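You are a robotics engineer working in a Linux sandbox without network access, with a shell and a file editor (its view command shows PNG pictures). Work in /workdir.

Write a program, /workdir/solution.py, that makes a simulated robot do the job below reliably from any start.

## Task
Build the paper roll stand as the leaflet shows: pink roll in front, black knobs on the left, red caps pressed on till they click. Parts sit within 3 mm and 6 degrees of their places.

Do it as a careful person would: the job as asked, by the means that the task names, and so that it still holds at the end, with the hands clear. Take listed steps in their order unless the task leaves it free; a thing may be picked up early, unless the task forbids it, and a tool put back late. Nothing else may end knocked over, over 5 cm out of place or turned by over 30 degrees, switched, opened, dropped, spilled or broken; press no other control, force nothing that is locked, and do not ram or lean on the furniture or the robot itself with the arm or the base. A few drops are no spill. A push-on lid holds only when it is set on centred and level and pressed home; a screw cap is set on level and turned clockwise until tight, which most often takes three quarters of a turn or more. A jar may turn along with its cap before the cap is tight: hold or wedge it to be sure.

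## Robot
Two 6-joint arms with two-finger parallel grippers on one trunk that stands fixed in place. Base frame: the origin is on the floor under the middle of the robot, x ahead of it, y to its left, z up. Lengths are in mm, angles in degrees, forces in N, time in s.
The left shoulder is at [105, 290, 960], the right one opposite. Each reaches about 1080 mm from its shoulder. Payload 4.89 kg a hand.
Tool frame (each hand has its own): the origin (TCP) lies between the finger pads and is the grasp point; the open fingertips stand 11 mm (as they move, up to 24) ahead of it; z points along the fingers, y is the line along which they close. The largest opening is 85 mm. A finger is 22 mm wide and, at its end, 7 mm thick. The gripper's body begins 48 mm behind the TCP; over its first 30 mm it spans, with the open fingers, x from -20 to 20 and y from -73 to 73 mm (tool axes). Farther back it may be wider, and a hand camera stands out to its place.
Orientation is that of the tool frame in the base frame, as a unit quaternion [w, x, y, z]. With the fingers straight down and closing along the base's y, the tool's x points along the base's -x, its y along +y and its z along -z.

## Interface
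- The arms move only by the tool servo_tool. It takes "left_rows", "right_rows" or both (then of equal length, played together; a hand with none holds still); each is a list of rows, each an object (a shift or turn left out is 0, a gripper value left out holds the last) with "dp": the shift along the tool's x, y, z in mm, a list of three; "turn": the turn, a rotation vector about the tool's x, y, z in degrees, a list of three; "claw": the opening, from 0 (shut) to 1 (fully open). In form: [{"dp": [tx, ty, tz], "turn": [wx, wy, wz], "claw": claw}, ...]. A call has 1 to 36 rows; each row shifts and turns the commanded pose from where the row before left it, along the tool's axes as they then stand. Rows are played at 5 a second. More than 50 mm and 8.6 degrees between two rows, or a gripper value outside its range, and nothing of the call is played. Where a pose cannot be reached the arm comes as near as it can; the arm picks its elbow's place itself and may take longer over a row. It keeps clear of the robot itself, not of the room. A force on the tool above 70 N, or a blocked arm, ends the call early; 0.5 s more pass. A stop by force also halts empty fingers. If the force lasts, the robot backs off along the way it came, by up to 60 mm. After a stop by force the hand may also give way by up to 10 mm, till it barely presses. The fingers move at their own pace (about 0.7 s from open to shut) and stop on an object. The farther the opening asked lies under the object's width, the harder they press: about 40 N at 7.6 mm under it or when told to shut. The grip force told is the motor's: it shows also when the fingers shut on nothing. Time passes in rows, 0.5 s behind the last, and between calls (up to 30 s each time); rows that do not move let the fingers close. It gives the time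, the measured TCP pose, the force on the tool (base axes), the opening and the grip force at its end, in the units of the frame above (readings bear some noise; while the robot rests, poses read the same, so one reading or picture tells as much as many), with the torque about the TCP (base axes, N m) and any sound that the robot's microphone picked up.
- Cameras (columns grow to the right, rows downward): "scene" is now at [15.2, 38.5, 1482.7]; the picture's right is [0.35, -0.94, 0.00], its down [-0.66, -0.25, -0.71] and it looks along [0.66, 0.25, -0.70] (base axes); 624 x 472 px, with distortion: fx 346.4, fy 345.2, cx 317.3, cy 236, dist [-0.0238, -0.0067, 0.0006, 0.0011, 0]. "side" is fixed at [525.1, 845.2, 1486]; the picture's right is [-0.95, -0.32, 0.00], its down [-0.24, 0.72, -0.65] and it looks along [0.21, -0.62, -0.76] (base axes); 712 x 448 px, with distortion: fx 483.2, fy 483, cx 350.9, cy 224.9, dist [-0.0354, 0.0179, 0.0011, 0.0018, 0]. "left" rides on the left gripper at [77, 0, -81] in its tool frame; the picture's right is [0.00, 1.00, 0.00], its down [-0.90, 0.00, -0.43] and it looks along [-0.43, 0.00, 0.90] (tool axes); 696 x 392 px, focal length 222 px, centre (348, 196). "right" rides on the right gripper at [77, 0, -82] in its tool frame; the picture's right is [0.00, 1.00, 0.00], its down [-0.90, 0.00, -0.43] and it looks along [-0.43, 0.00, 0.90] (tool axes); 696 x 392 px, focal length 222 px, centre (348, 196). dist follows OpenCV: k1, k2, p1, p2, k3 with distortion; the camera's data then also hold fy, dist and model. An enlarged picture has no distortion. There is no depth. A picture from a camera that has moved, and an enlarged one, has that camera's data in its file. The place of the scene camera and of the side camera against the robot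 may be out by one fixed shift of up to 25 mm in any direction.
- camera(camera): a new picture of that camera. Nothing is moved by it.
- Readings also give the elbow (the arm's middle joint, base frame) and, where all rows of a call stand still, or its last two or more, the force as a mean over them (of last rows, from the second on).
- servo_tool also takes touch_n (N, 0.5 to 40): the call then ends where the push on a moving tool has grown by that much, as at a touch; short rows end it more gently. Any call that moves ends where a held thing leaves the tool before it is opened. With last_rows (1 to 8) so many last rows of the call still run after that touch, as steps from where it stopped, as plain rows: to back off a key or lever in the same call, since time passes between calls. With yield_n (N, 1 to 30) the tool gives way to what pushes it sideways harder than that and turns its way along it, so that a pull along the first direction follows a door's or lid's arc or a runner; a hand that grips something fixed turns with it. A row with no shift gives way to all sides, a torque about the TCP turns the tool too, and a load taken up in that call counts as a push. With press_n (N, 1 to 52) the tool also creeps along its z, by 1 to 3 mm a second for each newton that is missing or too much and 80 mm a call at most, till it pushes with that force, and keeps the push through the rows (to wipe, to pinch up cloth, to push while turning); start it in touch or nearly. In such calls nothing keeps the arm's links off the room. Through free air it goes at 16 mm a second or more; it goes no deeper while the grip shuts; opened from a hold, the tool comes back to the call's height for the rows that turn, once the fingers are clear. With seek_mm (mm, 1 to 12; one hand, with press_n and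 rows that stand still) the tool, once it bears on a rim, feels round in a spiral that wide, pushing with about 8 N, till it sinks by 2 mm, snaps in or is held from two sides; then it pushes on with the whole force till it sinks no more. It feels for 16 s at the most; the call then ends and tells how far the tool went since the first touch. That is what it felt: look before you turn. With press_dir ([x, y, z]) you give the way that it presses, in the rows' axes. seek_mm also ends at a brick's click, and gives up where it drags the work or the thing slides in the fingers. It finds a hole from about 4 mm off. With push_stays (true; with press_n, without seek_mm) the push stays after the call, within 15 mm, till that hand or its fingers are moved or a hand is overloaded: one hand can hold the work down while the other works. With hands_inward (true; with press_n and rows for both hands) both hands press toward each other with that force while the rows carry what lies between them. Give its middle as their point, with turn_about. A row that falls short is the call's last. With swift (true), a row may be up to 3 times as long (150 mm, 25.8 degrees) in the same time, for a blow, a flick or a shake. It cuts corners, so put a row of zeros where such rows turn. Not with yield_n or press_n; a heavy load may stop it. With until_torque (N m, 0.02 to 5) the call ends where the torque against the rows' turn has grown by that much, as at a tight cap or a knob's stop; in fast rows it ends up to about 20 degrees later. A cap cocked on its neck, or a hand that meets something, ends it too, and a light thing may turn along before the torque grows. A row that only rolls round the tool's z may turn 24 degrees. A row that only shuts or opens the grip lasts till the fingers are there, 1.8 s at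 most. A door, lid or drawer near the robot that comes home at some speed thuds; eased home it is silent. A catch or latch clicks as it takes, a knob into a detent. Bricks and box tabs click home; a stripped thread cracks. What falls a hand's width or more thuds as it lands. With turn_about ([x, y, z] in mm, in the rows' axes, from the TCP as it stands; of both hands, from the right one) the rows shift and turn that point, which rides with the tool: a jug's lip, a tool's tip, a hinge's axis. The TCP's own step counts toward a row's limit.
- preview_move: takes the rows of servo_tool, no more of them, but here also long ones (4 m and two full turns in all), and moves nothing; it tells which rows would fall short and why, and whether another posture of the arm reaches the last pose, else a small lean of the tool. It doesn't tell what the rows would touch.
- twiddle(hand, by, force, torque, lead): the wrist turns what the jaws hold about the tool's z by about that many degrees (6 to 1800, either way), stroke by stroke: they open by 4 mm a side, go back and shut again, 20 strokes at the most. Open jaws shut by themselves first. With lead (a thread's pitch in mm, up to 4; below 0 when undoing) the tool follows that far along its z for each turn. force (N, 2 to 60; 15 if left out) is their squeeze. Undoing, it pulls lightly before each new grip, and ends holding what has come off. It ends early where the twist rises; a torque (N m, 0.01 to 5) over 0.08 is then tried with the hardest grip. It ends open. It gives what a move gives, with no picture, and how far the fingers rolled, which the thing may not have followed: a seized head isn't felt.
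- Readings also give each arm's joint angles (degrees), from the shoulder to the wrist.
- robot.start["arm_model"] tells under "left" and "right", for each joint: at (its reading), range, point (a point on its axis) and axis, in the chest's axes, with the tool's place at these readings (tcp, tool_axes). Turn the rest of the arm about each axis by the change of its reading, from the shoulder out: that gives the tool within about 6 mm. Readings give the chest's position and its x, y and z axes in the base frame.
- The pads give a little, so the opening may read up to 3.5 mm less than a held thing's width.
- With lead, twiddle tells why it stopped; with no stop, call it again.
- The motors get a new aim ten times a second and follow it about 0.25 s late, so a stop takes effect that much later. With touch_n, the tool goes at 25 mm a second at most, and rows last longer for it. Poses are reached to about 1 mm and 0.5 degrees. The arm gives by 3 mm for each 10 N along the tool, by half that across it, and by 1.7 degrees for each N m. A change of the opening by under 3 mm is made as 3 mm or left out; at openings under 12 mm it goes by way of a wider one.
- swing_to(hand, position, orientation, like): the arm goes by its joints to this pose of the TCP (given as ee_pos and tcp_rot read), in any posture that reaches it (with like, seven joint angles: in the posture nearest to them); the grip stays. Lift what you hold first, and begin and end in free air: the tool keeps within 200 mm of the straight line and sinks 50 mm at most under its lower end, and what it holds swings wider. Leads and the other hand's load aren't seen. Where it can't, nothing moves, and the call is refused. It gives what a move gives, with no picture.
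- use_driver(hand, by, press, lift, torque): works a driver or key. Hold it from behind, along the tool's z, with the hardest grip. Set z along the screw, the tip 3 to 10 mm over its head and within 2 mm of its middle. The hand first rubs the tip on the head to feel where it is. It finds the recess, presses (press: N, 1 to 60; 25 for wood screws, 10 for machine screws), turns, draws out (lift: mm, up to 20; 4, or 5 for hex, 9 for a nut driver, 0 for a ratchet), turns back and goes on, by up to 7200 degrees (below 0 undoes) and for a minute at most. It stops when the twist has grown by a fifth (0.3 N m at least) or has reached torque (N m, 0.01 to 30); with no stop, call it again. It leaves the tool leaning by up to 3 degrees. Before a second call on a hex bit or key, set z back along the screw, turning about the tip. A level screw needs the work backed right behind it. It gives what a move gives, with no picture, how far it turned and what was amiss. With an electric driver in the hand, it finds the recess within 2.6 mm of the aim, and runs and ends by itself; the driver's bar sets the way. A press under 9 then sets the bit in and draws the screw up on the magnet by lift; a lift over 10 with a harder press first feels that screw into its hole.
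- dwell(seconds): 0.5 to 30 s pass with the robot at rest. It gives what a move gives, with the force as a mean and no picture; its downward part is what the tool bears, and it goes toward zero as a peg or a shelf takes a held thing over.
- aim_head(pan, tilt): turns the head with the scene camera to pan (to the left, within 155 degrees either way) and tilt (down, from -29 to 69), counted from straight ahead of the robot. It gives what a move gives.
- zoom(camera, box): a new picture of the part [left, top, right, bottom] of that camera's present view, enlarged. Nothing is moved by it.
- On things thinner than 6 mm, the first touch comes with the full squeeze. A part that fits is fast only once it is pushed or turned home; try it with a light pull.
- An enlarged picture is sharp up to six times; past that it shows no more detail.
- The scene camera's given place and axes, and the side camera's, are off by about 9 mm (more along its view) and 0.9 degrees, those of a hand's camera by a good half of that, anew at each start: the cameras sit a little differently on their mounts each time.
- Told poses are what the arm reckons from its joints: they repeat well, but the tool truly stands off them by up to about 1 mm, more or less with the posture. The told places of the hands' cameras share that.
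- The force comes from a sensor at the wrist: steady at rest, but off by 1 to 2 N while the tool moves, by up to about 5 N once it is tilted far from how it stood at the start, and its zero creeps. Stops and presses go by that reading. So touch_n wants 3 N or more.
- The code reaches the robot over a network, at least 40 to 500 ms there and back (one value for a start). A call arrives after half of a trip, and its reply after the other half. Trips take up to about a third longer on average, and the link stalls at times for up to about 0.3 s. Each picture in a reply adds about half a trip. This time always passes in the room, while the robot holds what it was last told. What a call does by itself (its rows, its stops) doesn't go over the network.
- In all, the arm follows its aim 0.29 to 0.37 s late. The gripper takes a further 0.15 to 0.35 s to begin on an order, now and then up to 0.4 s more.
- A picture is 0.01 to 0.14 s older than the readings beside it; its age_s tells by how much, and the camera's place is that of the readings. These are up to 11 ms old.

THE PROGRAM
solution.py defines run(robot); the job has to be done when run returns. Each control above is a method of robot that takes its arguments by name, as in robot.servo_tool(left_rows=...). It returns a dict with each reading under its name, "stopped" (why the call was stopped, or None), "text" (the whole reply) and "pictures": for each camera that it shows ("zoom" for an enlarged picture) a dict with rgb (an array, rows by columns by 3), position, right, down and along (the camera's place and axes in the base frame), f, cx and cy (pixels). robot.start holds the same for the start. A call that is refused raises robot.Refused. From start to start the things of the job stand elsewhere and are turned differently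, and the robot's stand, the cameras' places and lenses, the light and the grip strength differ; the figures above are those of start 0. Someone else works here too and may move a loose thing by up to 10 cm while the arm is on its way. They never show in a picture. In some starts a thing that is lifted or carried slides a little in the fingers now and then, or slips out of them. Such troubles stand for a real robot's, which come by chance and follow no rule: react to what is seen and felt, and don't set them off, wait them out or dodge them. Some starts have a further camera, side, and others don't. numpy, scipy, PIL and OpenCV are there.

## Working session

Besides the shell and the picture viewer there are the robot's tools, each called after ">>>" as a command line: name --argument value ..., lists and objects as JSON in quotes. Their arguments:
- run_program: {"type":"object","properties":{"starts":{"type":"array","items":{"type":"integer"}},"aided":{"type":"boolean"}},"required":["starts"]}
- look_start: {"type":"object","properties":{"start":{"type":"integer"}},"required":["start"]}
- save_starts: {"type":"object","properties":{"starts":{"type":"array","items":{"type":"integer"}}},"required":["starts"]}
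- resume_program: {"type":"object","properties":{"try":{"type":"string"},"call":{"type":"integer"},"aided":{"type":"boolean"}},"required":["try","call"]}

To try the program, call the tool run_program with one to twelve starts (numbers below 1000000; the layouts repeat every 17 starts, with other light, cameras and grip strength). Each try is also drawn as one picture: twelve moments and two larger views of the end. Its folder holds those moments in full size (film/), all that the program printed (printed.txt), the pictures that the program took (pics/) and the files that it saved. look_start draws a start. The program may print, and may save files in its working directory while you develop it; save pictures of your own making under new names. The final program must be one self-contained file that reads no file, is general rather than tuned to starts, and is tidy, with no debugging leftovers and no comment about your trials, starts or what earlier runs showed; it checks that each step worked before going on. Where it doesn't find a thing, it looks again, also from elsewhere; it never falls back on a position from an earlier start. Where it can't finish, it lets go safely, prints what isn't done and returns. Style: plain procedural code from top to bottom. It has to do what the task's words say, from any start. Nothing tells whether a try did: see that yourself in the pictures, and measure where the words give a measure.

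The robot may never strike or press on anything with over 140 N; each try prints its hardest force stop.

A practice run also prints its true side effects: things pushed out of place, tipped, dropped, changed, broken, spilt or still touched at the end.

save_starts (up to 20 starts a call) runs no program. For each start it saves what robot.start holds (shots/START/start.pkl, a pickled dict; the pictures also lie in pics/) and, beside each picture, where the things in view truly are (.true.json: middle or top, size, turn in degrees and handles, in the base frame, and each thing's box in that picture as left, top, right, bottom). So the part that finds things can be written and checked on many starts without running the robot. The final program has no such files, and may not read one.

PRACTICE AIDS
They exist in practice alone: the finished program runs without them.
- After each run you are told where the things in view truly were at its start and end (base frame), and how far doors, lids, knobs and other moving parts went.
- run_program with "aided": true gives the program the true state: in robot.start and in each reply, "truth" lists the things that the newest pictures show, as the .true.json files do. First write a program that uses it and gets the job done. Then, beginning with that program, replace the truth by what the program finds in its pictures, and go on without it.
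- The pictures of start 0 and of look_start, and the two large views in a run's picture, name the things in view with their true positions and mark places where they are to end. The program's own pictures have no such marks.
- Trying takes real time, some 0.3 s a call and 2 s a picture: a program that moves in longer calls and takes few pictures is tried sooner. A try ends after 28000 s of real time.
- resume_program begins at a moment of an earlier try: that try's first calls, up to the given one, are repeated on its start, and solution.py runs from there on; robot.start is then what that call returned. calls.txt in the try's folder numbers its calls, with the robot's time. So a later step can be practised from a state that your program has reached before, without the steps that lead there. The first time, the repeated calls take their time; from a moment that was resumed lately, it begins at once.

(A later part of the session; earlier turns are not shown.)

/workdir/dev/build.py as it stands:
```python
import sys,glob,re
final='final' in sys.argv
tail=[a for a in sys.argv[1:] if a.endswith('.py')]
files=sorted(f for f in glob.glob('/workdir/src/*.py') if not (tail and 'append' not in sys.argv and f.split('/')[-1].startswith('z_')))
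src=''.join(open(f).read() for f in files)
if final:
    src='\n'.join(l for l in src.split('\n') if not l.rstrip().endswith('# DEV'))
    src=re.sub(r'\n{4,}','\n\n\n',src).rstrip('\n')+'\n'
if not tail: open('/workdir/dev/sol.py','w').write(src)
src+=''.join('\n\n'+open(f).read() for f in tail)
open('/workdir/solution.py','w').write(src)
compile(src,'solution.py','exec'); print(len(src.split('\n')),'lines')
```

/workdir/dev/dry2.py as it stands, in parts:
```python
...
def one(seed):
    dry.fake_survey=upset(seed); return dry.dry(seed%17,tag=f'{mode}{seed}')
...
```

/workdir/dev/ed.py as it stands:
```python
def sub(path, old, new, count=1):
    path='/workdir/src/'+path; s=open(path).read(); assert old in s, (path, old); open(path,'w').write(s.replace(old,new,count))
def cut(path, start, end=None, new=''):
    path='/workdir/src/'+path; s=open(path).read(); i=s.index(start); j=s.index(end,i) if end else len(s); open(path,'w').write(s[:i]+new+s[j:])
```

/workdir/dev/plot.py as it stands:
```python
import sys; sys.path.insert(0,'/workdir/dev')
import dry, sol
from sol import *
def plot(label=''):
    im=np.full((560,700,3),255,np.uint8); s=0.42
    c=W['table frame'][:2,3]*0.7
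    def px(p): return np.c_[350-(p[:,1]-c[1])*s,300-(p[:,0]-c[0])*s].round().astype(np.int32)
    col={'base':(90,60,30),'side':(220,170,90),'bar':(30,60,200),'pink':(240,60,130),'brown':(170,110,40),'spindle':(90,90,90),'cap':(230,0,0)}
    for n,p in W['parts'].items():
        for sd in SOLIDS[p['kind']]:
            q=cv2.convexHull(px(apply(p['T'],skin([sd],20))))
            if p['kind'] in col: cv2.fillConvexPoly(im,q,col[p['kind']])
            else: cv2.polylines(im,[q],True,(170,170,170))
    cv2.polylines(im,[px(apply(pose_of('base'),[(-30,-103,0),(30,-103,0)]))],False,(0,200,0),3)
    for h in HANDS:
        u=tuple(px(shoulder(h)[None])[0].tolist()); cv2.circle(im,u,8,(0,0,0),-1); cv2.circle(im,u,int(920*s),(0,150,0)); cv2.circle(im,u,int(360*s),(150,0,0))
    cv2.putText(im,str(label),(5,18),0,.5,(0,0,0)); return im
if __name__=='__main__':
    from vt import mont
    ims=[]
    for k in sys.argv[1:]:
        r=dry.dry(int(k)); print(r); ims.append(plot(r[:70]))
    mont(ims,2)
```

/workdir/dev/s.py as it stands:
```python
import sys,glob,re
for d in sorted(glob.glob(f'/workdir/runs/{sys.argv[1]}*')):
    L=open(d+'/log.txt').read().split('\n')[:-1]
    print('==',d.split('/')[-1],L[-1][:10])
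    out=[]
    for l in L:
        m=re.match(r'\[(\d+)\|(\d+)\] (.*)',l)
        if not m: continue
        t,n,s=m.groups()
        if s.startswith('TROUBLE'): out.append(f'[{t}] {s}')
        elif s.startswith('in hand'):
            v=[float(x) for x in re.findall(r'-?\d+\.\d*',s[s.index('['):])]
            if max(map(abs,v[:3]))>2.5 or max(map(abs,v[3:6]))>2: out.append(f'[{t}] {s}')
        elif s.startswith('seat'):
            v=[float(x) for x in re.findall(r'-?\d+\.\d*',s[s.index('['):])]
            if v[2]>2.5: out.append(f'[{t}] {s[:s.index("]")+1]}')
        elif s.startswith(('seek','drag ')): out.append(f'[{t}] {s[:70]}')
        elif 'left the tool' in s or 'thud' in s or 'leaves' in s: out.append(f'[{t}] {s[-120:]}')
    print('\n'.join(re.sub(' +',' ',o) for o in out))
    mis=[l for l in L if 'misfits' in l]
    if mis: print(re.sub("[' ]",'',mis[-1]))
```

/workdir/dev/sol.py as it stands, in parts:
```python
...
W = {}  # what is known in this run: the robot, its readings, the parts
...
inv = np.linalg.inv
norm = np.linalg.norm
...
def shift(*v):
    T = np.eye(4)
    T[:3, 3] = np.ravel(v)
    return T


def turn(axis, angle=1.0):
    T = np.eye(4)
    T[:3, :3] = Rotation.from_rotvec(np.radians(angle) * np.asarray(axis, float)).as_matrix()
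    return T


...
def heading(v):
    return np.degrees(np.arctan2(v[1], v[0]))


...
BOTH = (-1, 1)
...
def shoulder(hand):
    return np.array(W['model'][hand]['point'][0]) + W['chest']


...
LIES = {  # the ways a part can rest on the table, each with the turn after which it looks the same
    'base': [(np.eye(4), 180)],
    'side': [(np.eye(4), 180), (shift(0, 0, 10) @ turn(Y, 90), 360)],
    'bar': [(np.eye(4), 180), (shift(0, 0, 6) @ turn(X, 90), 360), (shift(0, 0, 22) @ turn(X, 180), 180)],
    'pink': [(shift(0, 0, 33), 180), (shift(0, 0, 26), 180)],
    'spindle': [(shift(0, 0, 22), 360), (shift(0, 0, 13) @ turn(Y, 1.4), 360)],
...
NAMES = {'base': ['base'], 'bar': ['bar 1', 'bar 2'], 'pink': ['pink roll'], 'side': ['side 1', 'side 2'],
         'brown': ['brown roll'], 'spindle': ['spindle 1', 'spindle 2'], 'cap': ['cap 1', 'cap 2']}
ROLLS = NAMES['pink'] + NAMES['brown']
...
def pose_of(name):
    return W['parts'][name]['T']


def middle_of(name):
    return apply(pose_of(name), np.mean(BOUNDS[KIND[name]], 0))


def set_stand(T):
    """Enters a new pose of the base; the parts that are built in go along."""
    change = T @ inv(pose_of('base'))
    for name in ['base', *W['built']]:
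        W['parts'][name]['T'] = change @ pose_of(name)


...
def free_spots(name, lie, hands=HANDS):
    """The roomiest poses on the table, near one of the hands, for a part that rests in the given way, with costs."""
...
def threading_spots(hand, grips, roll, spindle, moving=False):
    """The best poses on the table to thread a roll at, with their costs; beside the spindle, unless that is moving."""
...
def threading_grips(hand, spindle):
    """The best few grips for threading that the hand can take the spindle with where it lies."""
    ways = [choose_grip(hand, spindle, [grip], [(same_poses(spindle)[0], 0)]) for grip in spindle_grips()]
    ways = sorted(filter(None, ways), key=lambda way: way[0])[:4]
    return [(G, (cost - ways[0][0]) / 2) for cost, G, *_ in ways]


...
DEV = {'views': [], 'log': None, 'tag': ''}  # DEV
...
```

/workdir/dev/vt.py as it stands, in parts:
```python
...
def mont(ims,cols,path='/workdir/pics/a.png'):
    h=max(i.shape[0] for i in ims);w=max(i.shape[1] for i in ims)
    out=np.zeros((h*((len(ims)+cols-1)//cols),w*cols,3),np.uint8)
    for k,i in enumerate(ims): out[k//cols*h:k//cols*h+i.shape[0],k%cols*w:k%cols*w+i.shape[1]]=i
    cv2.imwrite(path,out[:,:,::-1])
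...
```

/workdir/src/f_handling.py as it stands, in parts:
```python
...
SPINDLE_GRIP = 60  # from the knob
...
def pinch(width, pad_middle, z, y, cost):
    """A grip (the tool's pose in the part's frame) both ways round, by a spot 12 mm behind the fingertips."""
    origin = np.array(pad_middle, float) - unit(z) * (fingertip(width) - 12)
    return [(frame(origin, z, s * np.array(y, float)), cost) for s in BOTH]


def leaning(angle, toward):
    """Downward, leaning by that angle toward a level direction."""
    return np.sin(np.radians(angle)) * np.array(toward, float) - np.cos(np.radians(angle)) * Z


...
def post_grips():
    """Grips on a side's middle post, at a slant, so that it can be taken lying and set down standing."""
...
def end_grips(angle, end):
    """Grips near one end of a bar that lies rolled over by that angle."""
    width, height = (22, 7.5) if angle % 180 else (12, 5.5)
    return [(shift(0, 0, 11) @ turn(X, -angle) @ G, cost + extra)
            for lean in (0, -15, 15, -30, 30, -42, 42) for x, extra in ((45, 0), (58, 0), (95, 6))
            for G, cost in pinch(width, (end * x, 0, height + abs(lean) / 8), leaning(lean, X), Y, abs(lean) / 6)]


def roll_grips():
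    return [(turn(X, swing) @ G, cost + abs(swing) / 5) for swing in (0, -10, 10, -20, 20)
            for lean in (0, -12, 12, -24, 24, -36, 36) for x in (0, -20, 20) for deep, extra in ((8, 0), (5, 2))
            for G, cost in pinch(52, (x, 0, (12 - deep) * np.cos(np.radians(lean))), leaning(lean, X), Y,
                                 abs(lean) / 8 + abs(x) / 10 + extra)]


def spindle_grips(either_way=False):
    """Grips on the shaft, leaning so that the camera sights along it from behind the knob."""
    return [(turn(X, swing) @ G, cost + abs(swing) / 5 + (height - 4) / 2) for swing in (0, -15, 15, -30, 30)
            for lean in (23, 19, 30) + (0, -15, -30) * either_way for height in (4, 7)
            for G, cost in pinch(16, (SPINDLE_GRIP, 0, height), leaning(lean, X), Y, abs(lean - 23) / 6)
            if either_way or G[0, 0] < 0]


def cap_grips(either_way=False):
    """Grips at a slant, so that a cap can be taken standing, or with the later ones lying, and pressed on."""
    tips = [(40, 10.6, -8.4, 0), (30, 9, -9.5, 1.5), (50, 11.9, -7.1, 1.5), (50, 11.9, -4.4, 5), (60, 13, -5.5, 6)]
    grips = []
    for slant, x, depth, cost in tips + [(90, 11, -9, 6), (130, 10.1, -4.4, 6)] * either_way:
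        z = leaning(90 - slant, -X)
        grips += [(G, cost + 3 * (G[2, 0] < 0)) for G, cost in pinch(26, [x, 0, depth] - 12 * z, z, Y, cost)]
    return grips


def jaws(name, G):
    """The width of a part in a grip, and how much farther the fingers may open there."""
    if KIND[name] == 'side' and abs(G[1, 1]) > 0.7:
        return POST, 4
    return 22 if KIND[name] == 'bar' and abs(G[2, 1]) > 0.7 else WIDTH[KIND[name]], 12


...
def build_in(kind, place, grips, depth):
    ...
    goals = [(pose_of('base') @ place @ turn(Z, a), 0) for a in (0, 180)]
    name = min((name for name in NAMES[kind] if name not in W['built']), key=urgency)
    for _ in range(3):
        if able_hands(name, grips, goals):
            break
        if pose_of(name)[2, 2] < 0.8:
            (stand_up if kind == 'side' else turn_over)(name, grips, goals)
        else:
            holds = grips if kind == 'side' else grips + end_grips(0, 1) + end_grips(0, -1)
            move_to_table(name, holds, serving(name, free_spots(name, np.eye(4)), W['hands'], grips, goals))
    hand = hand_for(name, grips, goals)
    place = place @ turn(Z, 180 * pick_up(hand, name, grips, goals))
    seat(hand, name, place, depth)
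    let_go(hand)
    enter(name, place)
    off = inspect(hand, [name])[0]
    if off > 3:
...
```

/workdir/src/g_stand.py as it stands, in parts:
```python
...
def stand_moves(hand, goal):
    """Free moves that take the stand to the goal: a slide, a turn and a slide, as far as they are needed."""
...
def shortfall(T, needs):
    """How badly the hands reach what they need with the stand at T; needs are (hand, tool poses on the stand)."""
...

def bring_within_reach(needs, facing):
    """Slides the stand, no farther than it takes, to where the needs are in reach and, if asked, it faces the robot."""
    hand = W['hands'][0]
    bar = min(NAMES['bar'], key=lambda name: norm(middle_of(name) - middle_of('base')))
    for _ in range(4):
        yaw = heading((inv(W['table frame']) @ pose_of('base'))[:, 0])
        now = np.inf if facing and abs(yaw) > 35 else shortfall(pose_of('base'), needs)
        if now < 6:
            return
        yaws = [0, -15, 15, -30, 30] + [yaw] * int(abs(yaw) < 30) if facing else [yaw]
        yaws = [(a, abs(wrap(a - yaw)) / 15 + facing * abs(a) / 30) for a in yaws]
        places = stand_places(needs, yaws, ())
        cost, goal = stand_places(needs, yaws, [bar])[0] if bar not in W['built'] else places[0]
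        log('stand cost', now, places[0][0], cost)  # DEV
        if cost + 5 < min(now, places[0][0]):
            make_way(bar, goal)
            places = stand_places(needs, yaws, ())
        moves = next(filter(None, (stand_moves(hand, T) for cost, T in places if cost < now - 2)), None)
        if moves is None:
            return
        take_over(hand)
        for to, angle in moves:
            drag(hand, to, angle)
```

```bash
cd /workdir && python dev/build.py; cat /tmp/d2.txt; python dev/s.py 025 | cut -c1-150 | grep -v "held thing left"; for r in runs/025*; do grep "search" $r/log.txt | tail -n +12 | cut -c1-100; done
```

```text
2212 lines
== barmove
barmove0 left built 2 drags 0 t 62 cpu 7 TROUBLE neither hand can take bar 2 where it is to go @build_in>move_to_table>hand_for
barmove15 left built 2 drags 0 t 60 cpu 7 TROUBLE neither hand can take bar 2 where it is to go @build_in>move_to_table>hand_for
== sidemove
== 025_start12 [1096|490]
[69] seat side 1 0 [-0.51 -0.83 10.52]
[153] TROUBLE bar 1 dropped for a test
[328] drag [862.6 203.02] -3.18 -> [799.32 161.77 738.62] 0 grip [-0. 71.
[348] drag [806.83 165.18] -1.36 -> [799.32 161.77 738.62] -75.12 grip [ -0.
[415] in hand pink roll [ 0.08 -0. -3.06] [ 0. -3.41 0. ] 0.8 view 39
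[450] TROUBLE spindle 1 dropped for a test
[1096|490]misfits{side1:0.7,side2:0.5,cap1:0.6,spindle2:0.7,cap2:0.7,spindle1:0.5,brownroll:1.3,pinkroll:0.5}
== 025_start13 [847|382] 
[126] TROUBLE bar 1 dropped for a test
[352] TROUBLE spindle 1 dropped for a test
[723] in hand cap 1 [ 1.19 0. -3.78] [ 0. 0.37 -0. ] 0.96 view 72
[785] in hand cap 2 [-2.01 -0. 0.72] [ 0. 6.38 -0. ] 0.77 view 75
[847|382]misfits{side1:0.4,side2:0.5,pinkroll:0.4,brownroll:1.3,cap1:1.5,spindle2:0.9,cap2:1.2,spindle1:0.9}
== 025_start2 [1058|481]
[64] TROUBLE bar 2 dropped for a test
[117] TROUBLE bar 2 slipped out of the fingers
[171] drag [910.58 187.99] -0.07 -> [835.83 202.39 739.3 ] 0 grip [-104.2 
[215] in hand side 1 [-0.71 0. 2.75] [-0. 0.55 0. ] 0.62 view 22
[367] drag [837.35 200.57] -0.79 -> [835.79 167.39 738.82] 0 grip [ 0. 71.
[385] drag [835.99 174.55] -0.55 -> [835.79 167.39 738.82] -74.38 grip [ 0.
[411] drag [840.91 168.34] -74.7 -> [835.79 187.39 738.82] 0 grip [ 0. -7
[499] TROUBLE spindle 1 dropped for a test
[1058|481]misfits{side1:0.6,side2:0.5,brownroll:1.1,cap1:1.1,spindle2:0.8,cap2:0.3,spindle1:0.5,pinkroll:0.7}
[15|9] search cap 2 [675.99 -86.55 738.72] up [1. 0. 0.] [0.63 0.5  0.48 0.46 0.46 0.35]
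[168|76] search bar 1 [711.14 231.34 744.83] up [0. 1. 0.] [0.85 0.71 0.63 0.53 0.51 0.46 0.45 0.44 
[465|207] search spindle 1 [644.97 556.3  751.66] up [-0.02  0.    1.  ] [0.63 0.63 0.49 0.48 0.47 0
[14|9] search cap 2 [631.92 -88.06 737.93] up [1. 0. 0.] [0.7  0.49 0.27 0.22]
[142|66] search bar 1 [719.75 229.27 743.77] up [0. 1. 0.] [0.83 0.81 0.81 0.68 0.65 0.61 0.49 0.49 
[367|166] search spindle 1 [661.81 539.95 750.94] up [-0.02  0.    1.  ] [0.61 0.61 0.52 0.52 0.52 0
[14|9] search cap 2 [873.01 -76.88 739.  ] up [1. 0. 0.] [0.66 0.54 0.  ]
[94|34] search bar 2 [746.75 182.17 739.16] up [0. 0. 1.] [0.9  0.7  0.62 0.47 0.41 0.38 0.38 0.34 0
[132|52] search bar 2 [766.69 199.2  739.3 ] up [0. 0. 1.] [0.8  0.62 0.55 0.52 0.5  0.48 0.43 0.43 
[512|233] search spindle 1 [697.78 514.53 752.27] up [-0.02  0.    1.  ] [0.65 0.65 0.64 0.61 0.58 0
```

```bash
cd /workdir && cat > dev/d2plot.py <<'E'
import sys; sys.path.insert(0,'/workdir/dev')
import dry2
from plot import *
from vt import mont
ims=[]
for k in sys.argv[2:]:
    r=dry2.one(int(k)); ims.append(plot(r[:60])[:400,50:650]); print(r[:150])
mont(ims,2)
E
OMP_NUM_THREADS=1 python dev/d2plot.py barmove 0 15; tail -8 dry/barmove0.txt | cut -c1-120
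```

```text
barmove0 left built 2 drags 0 t 62 cpu 6 TROUBLE neither hand can take bar 2 where it is to go @build_in>move_to_table>hand_for
barmove15 left built 2 drags 0 t 60 cpu 6 TROUBLE neither hand can take bar 2 where it is to go @build_in>move_to_table>hand_for
[62|0] grip bar 1 0 none
[62|0] grip bar 2 172 none
[62|0] grip bar 2 0 none
[62|0] grip bar 2 172 none
[62|0] grip bar 2 0 none
[62|0] grip bar 2 2132 none
[62|0] grip bar 2 1137 none
[62|0] TROUBLE neither hand can take bar 2 where it is to go
```

View /workdir/pics/a.png

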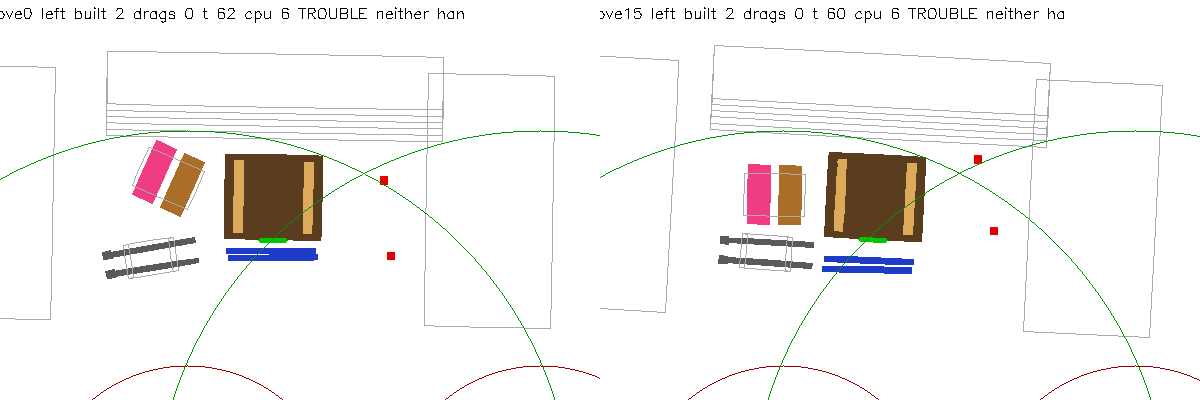

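```bash
while pgrep -f "dry2.py" >/dev/null; do sleep 10; done; cat /tmp/d2.txt
```

```text
Still running in the background as job /tmp/bash_jobs.1000/c2496bd96d86 (pid 7522).
```

```bash
cat /tmp/d2.txt; ps aux | grep dry2 | head -5 | cut -c1-200
```

```text
== barmove
barmove0 left built 2 drags 0 t 62 cpu 7 TROUBLE neither hand can take bar 2 where it is to go @build_in>move_to_table>hand_for
barmove15 left built 2 drags 0 t 60 cpu 7 TROUBLE neither hand can take bar 2 where it is to go @build_in>move_to_table>hand_for
== sidemove
sidemove6 left built 0 drags 0 t 6 cpu 4 TROUBLE neither hand can take side 1 where it is to go @build_in>move_to_table>hand_for
sidemove12 left built 0 drags 0 t 6 cpu 5 TROUBLE neither hand can take side 1 where it is to go @build_in>move_to_table>hand_for
sidemove14 left built 0 drags 0 t 6 cpu 6 TROUBLE neither hand can take side 1 where it is to go @build_in>move_to_table>hand_for
== capmove
capmove15 left built 9 drags 0 t 440 cpu 20 TROUBLE neither hand can take cap 2 where it is to go @press_cap>move_to_table>hand_for
== spindle
spindle11 right built 4 drags 2 t 197 cpu 26 TROUBLE there is no room to thread the pink roll @hang_roll>lay_out>shift_for_threading
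spindle14 left built 6 drags 0 t 284 cpu 26 TROUBLE there is no room to thread the brown roll @hang_roll>lay_out>shift_for_threading
spindle20 left built 6 drags 0 t 273 cpu 32 TROUBLE there is no room to thread the brown roll @hang_roll>lay_out>shift_for_threading
== roll
agent     8124  0.0  0.0   4320  2640 ?        S    11:54   0:00 grep dry2
```

```bash
cd /workdir; while ps aux | grep -q "[p]ython3.13 dev/dry2.py"; do sleep 5; done; sed -n '/== roll/,$p' /tmp/d2.txt; cat > dev/d2plot.py <<'E'
import sys; sys.path.insert(0,'/workdir/dev')
sys.argv.insert(1,'x')
import dry2
from plot import *
from vt import mont
def f(a):
    dry2.mode,k=a.split(':'); r=dry2.one(int(k)); c=1-0*k.count('x')
    im=plot()[20:340,110:590].copy(); cv2.putText(im,a,(5,18),0,.5,(0,0,0)); return im
from multiprocessing import Pool
with Pool(2) as p: mont(p.map(f,sys.argv[2:]),3)
E
OMP_NUM_THREADS=1 python dev/d2plot.py sidemove:6 sidemove:12 capmove:15 spindle:11 spindle:14 spindle:20
```

```text
== roll
roll1 left built 6 drags 0 t 290 cpu 30 TROUBLE there is no room to thread the brown roll @hang_roll>lay_out
roll5 left built 6 drags 0 t 283 cpu 30 TROUBLE there is no room to thread the brown roll @hang_roll>lay_out
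roll6 left built 4 drags 0 t 143 cpu 45 TROUBLE there is no room to thread the pink roll @hang_roll>lay_out
roll11 right built 6 drags 3 t 384 cpu 38 TROUBLE there is no room to thread the brown roll @hang_roll>lay_out
roll14 left built 4 drags 0 t 178 cpu 42 TROUBLE there is no room to thread the pink roll @hang_roll>lay_out
roll16 right built 4 drags 1 t 184 cpu 45 TROUBLE there is no room to thread the pink roll @hang_roll>lay_out
roll18 left built 4 drags 0 t 151 cpu 29 TROUBLE there is no room to thread the pink roll @hang_roll>lay_out
roll21 left built 6 drags 0 t 326 cpu 51 TROUBLE there is no room to thread the brown roll @hang_roll>lay_out
roll22 left built 4 drags 0 t 149 cpu 34 TROUBLE there is no room to thread the pink roll @hang_roll>lay_out
roll25 left built 6 drags 0 t 290 cpu 34 TROUBLE there is no room to thread the brown roll @hang_roll>lay_out
roll33 right built 6 drags 1 t 327 cpu 50 TROUBLE there is no room to thread the brown roll @hang_roll>lay_out
```

View /workdir/pics/a.png

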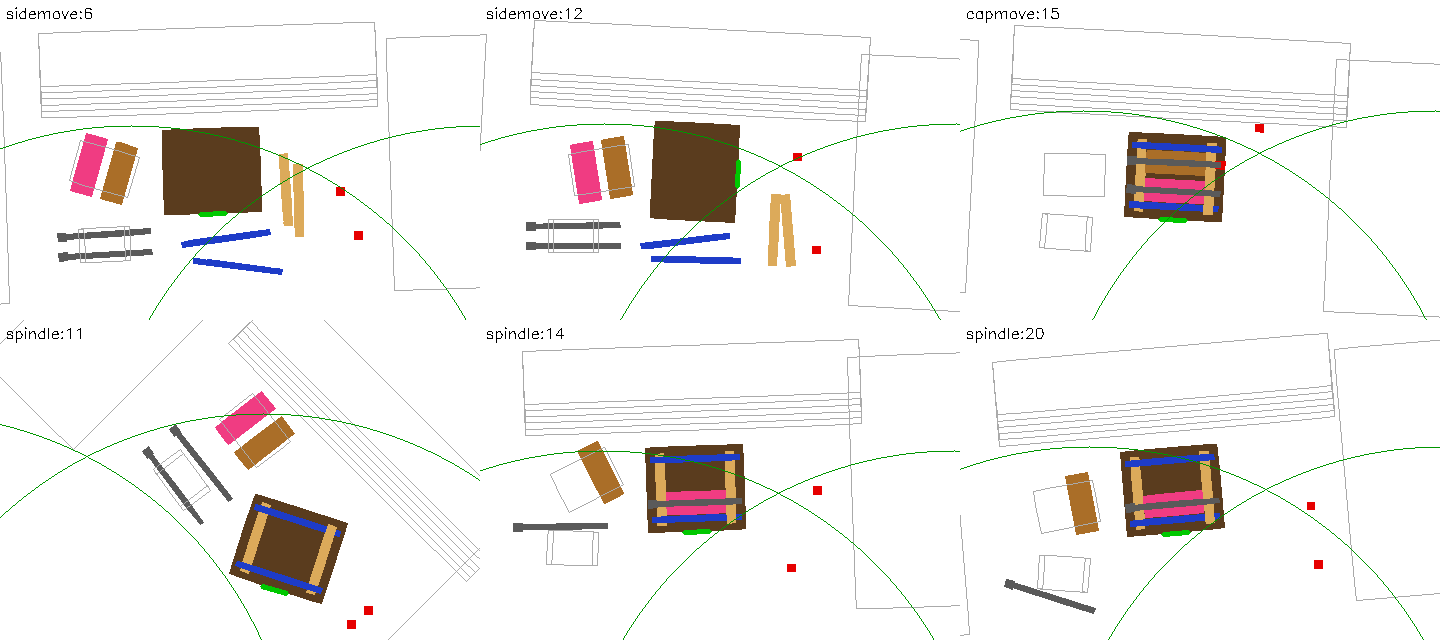

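```bash
cd /workdir; OMP_NUM_THREADS=1 python dev/d2plot.py roll:1 roll:5 roll:6 roll:11 roll:14 roll:16 roll:18 roll:21 roll:22
```

```text
(no output)
```

View /workdir/pics/a.png

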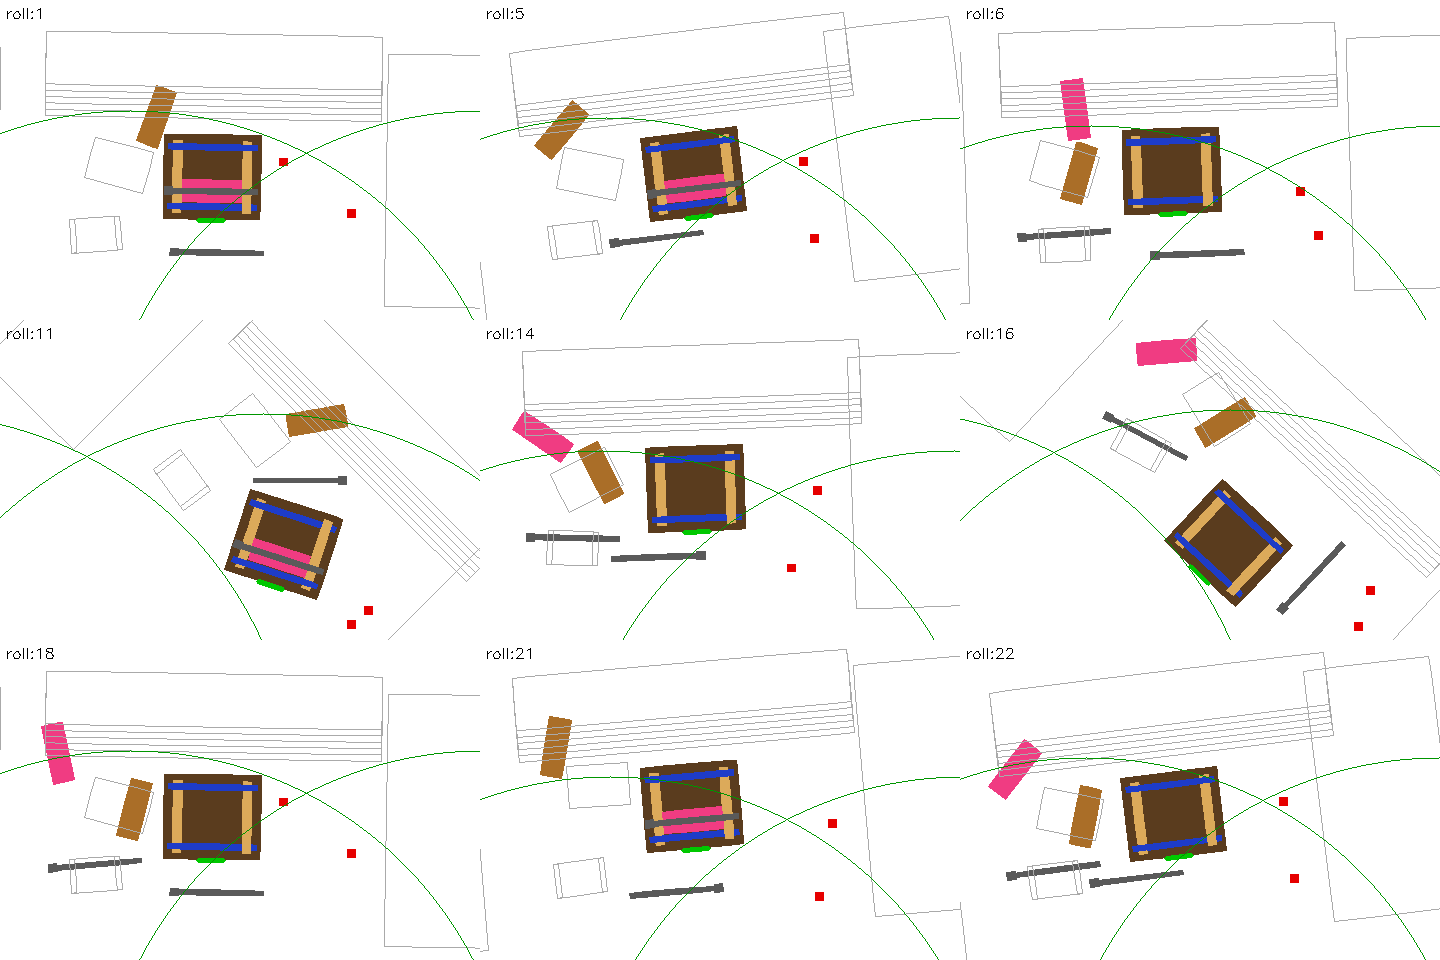

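```bash
cd /workdir && python - <<'E'
import sys; sys.path.insert(0,'dev')
from ed import *
cut('f_handling.py',"def roll_grips():","def jaws(",'''def roll_grips():
    """Grips near the middle, then some at the ends for a roll that lies awkwardly."""
    ways = [*itertools.product((0, -10, 10, -20, 20), (0, -12, 12, -24, 24, -36, 36), (0, -20, 20), (4, 7)),
            *itertools.product((0, -20, 20), (0, -24, 24, -45, 45), (-52, 52), [4])]
    return [(turn(X, swing) @ G, cost + abs(swing) / 5 + (height - 4) / 1.5) for swing, lean, x, height in ways
            for G, cost in pinch(52, (x, 0, height * np.cos(np.radians(lean))), leaning(lean, X), Y,
                                 abs(lean) / 8 + x * x / 200)]


def spindle_grips(any_way=False):
    """Grips on the shaft that let the camera sight along it from behind the knob, or any that can move it."""
    ways = list(itertools.product((0, -15, 15, -30, 30), (23, 19, 30) + (0, -15, -30) * any_way, [SPINDLE_GRIP], (4, 7)))
    ways += list(itertools.product((0, -25, 25), (0, -25, 25), (16, 110, 160), [5])) * any_way
    return [(turn(X, swing) @ G, cost + abs(swing) / 5 + (height - 4) / 2) for swing, lean, x, height in ways
            for G, cost in pinch(16, (x, 0, height), leaning(lean, X), Y, abs(lean - 23) / 6 + abs(x - SPINDLE_GRIP) / 8)
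            if any_way or G[0, 0] < 0]


def cap_grips(any_way=False):
    """Grips at a slant, so that a cap can be taken standing and pressed on, or any that can move it."""
    tips = [(40, 10.6, -8.4, 0), (30, 9, -9.5, 1.5), (50, 11.9, -7.1, 1.5), (50, 11.9, -4.4, 5), (60, 13, -5.5, 6)]
    grips = []
    for slant, x, depth, cost in tips + [(90, 11, -9, 6), (130, 10.1, -4.4, 6)] * any_way:
        z = leaning(90 - slant, -X)
        grips += [(G, cost + 3 * (G[2, 0] < 0)) for G, cost in pinch(26, [x, 0, depth] - 12 * z, z, Y, cost)]
    return grips + [(turn(X, s * 20) @ shift(0, 0, 5) @ G, cost + 6) for s in BOTH for G, cost in grips[-4:-2] * any_way]


''')
sub('f_handling.py',"holds = grips if kind == 'side' else grips + end_grips(0, 1) + end_grips(0, -1)","holds = grips + (post_grips() if kind == 'side' else end_grips(0, 1) + end_grips(0, -1))")
E
python dev/build.py; export OMP_NUM_THREADS=1; (python dev/dry2.py sidemove =6 =12 =14; python dev/dry2.py spindle =11 =14 =20; python dev/dry2.py roll =1 =5 =6 =11 =14 =18 =21 =22 =25 =33) | cut -c1-140
```

```text
2215 lines
sidemove6 left built 10 drags 0 t 529 cpu 25 ok
sidemove12 left built 10 drags 2 t 654 cpu 26 ok
sidemove14 left built 10 drags 0 t 542 cpu 22 ok
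spindle11 right built 4 drags 2 t 197 cpu 24 TROUBLE there is no room to thread the pink roll @hang_roll>lay_out>shift_for_threading
spindle14 left built 10 drags 0 t 567 cpu 26 ok
spindle20 left built 10 drags 0 t 545 cpu 33 ok
roll1 left built 10 drags 0 t 514 cpu 18 ok
roll5 left built 6 drags 0 t 283 cpu 28 TROUBLE there is no room to thread the brown roll @hang_roll>lay_out
roll6 left built 10 drags 0 t 502 cpu 22 ok
roll11 right built 6 drags 3 t 384 cpu 34 TROUBLE there is no room to thread the brown roll @hang_roll>lay_out
roll14 left built 4 drags 0 t 178 cpu 38 TROUBLE there is no room to thread the pink roll @hang_roll>lay_out
roll18 left built 10 drags 0 t 516 cpu 17 ok
roll21 left built 10 drags 0 t 519 cpu 25 ok
roll22 left built 10 drags 0 t 500 cpu 21 ok
roll25 left built 6 drags 0 t 290 cpu 33 TROUBLE there is no room to thread the brown roll @hang_roll>lay_out
roll33 right built 10 drags 1 t 542 cpu 28 ok
```

```bash
cd /workdir && cat > /tmp/a.py <<'E'
import sys; sys.path.insert(0,'/workdir/dev')
sys.argv.insert(1,'spindle')
import dry2
from sol import *
dry2.one(11); DEV['log']=sys.stdout
for sp in NAMES['spindle']:
    g=threading_grips('right',sp); print(sp,norm((middle_of(sp)-shoulder('right'))[:2]),[(G[:3,2].round(2).tolist(),round(c,1)) for G,c in g], len(threading_spots('right',g,'pink roll',sp)) if g else None)
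g=spindle_grips()[:6:2]
print([((inv(W['table frame'])@T)[:2,3].round().tolist(), round(heading((inv(W['table frame'])@T)[:,0])), round(k,1)) for T,k in threading_spots('right',g,'pink roll',sp,True)])
print(len(free_spots(sp, LIES['spindle'][1][0], ['right'])), W['extent'], (inv(W['table frame'])@pose_of('base'))[:2,3])
E
OMP_NUM_THREADS=1 python /tmp/a.py
```

```text
spindle 1 775.9229665372716 [([0.33, 0.0, -0.95], np.float64(0.0)), ([0.33, 0.0, -0.95], np.float64(0.8)), ([0.39, 0.0, -0.92], np.float64(2.0)), ([0.39, 0.0, -0.92], np.float64(2.8))] 0
spindle 2 814.0593274350247 [] None
[]
16 (array([-364.78, -239.19,   -0.  ]), array([297.26, 115.01,  95.  ])) [  45. -105.]
```

```bash
cd /workdir && python - <<'E'
import sys; sys.path.insert(0,'dev')
from ed import *
cut('g_stand.py',"def bring_within_reach","        if now < 6:",'''def leaves_room(T):
    """Whether there is room to thread a roll with the stand at T."""
    here = pose_of('base')
    set_stand(T)
    spots = threading_spots(W['hands'][0], spindle_grips()[:6:2], ROLLS[0], NAMES['spindle'][0], True)
    set_stand(here)
    return bool(spots)


def bring_within_reach(needs, for_rolls):
    """Slides the stand, no farther than it takes, to where the needs are in reach.

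    For the rolls it must also face the robot and leave room to thread them.
    """
    hand = W['hands'][0]
    bar = min(NAMES['bar'], key=lambda name: norm(middle_of(name) - middle_of('base')))
    for _ in range(4):
        stand = pose_of('base')
        yaw = heading((inv(W['table frame']) @ stand)[:, 0])
        now = np.inf if for_rolls and (abs(yaw) > 35 or not leaves_room(stand)) else shortfall(stand, needs)
''')
sub('g_stand.py',"if facing else [yaw]","if for_rolls else [yaw]")
sub('g_stand.py',"+ facing * abs(a)","+ for_rolls * abs(a)")
sub('g_stand.py',"""        moves = next(filter(None, (stand_moves(hand, T) for cost, T in places if cost < now - 2)), None)
        if moves is None:
            return
""","""        for cost, goal in places:
            moves = cost < now - 2 and stand_moves(hand, goal)
            if moves and (not for_rolls or leaves_room(goal)):
                break
        else:
            return
""")
E
python dev/build.py; export OMP_NUM_THREADS=1; (python dev/dry2.py spindle =11 =28;  python dev/dry2.py roll =11 =45; python dev/dry.py 9 11 16 2) | cut -c1-140
```

```text
2231 lines
spindle11 right built 10 drags 2 t 631 cpu 54 ok
spindle28 right built 10 drags 3 t 601 cpu 39 ok
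roll11 right built 6 drags 3 t 384 cpu 52 TROUBLE there is no room to thread the brown roll @hang_roll>lay_out
roll45 right built 10 drags 3 t 597 cpu 43 ok
9 right built 10 drags 1 t 525 cpu 46 ok
11 right built 10 drags 3 t 598 cpu 42 ok
16 right built 10 drags 1 t 541 cpu 53 ok
2 left built 10 drags 4 t 660 cpu 45 ok
```

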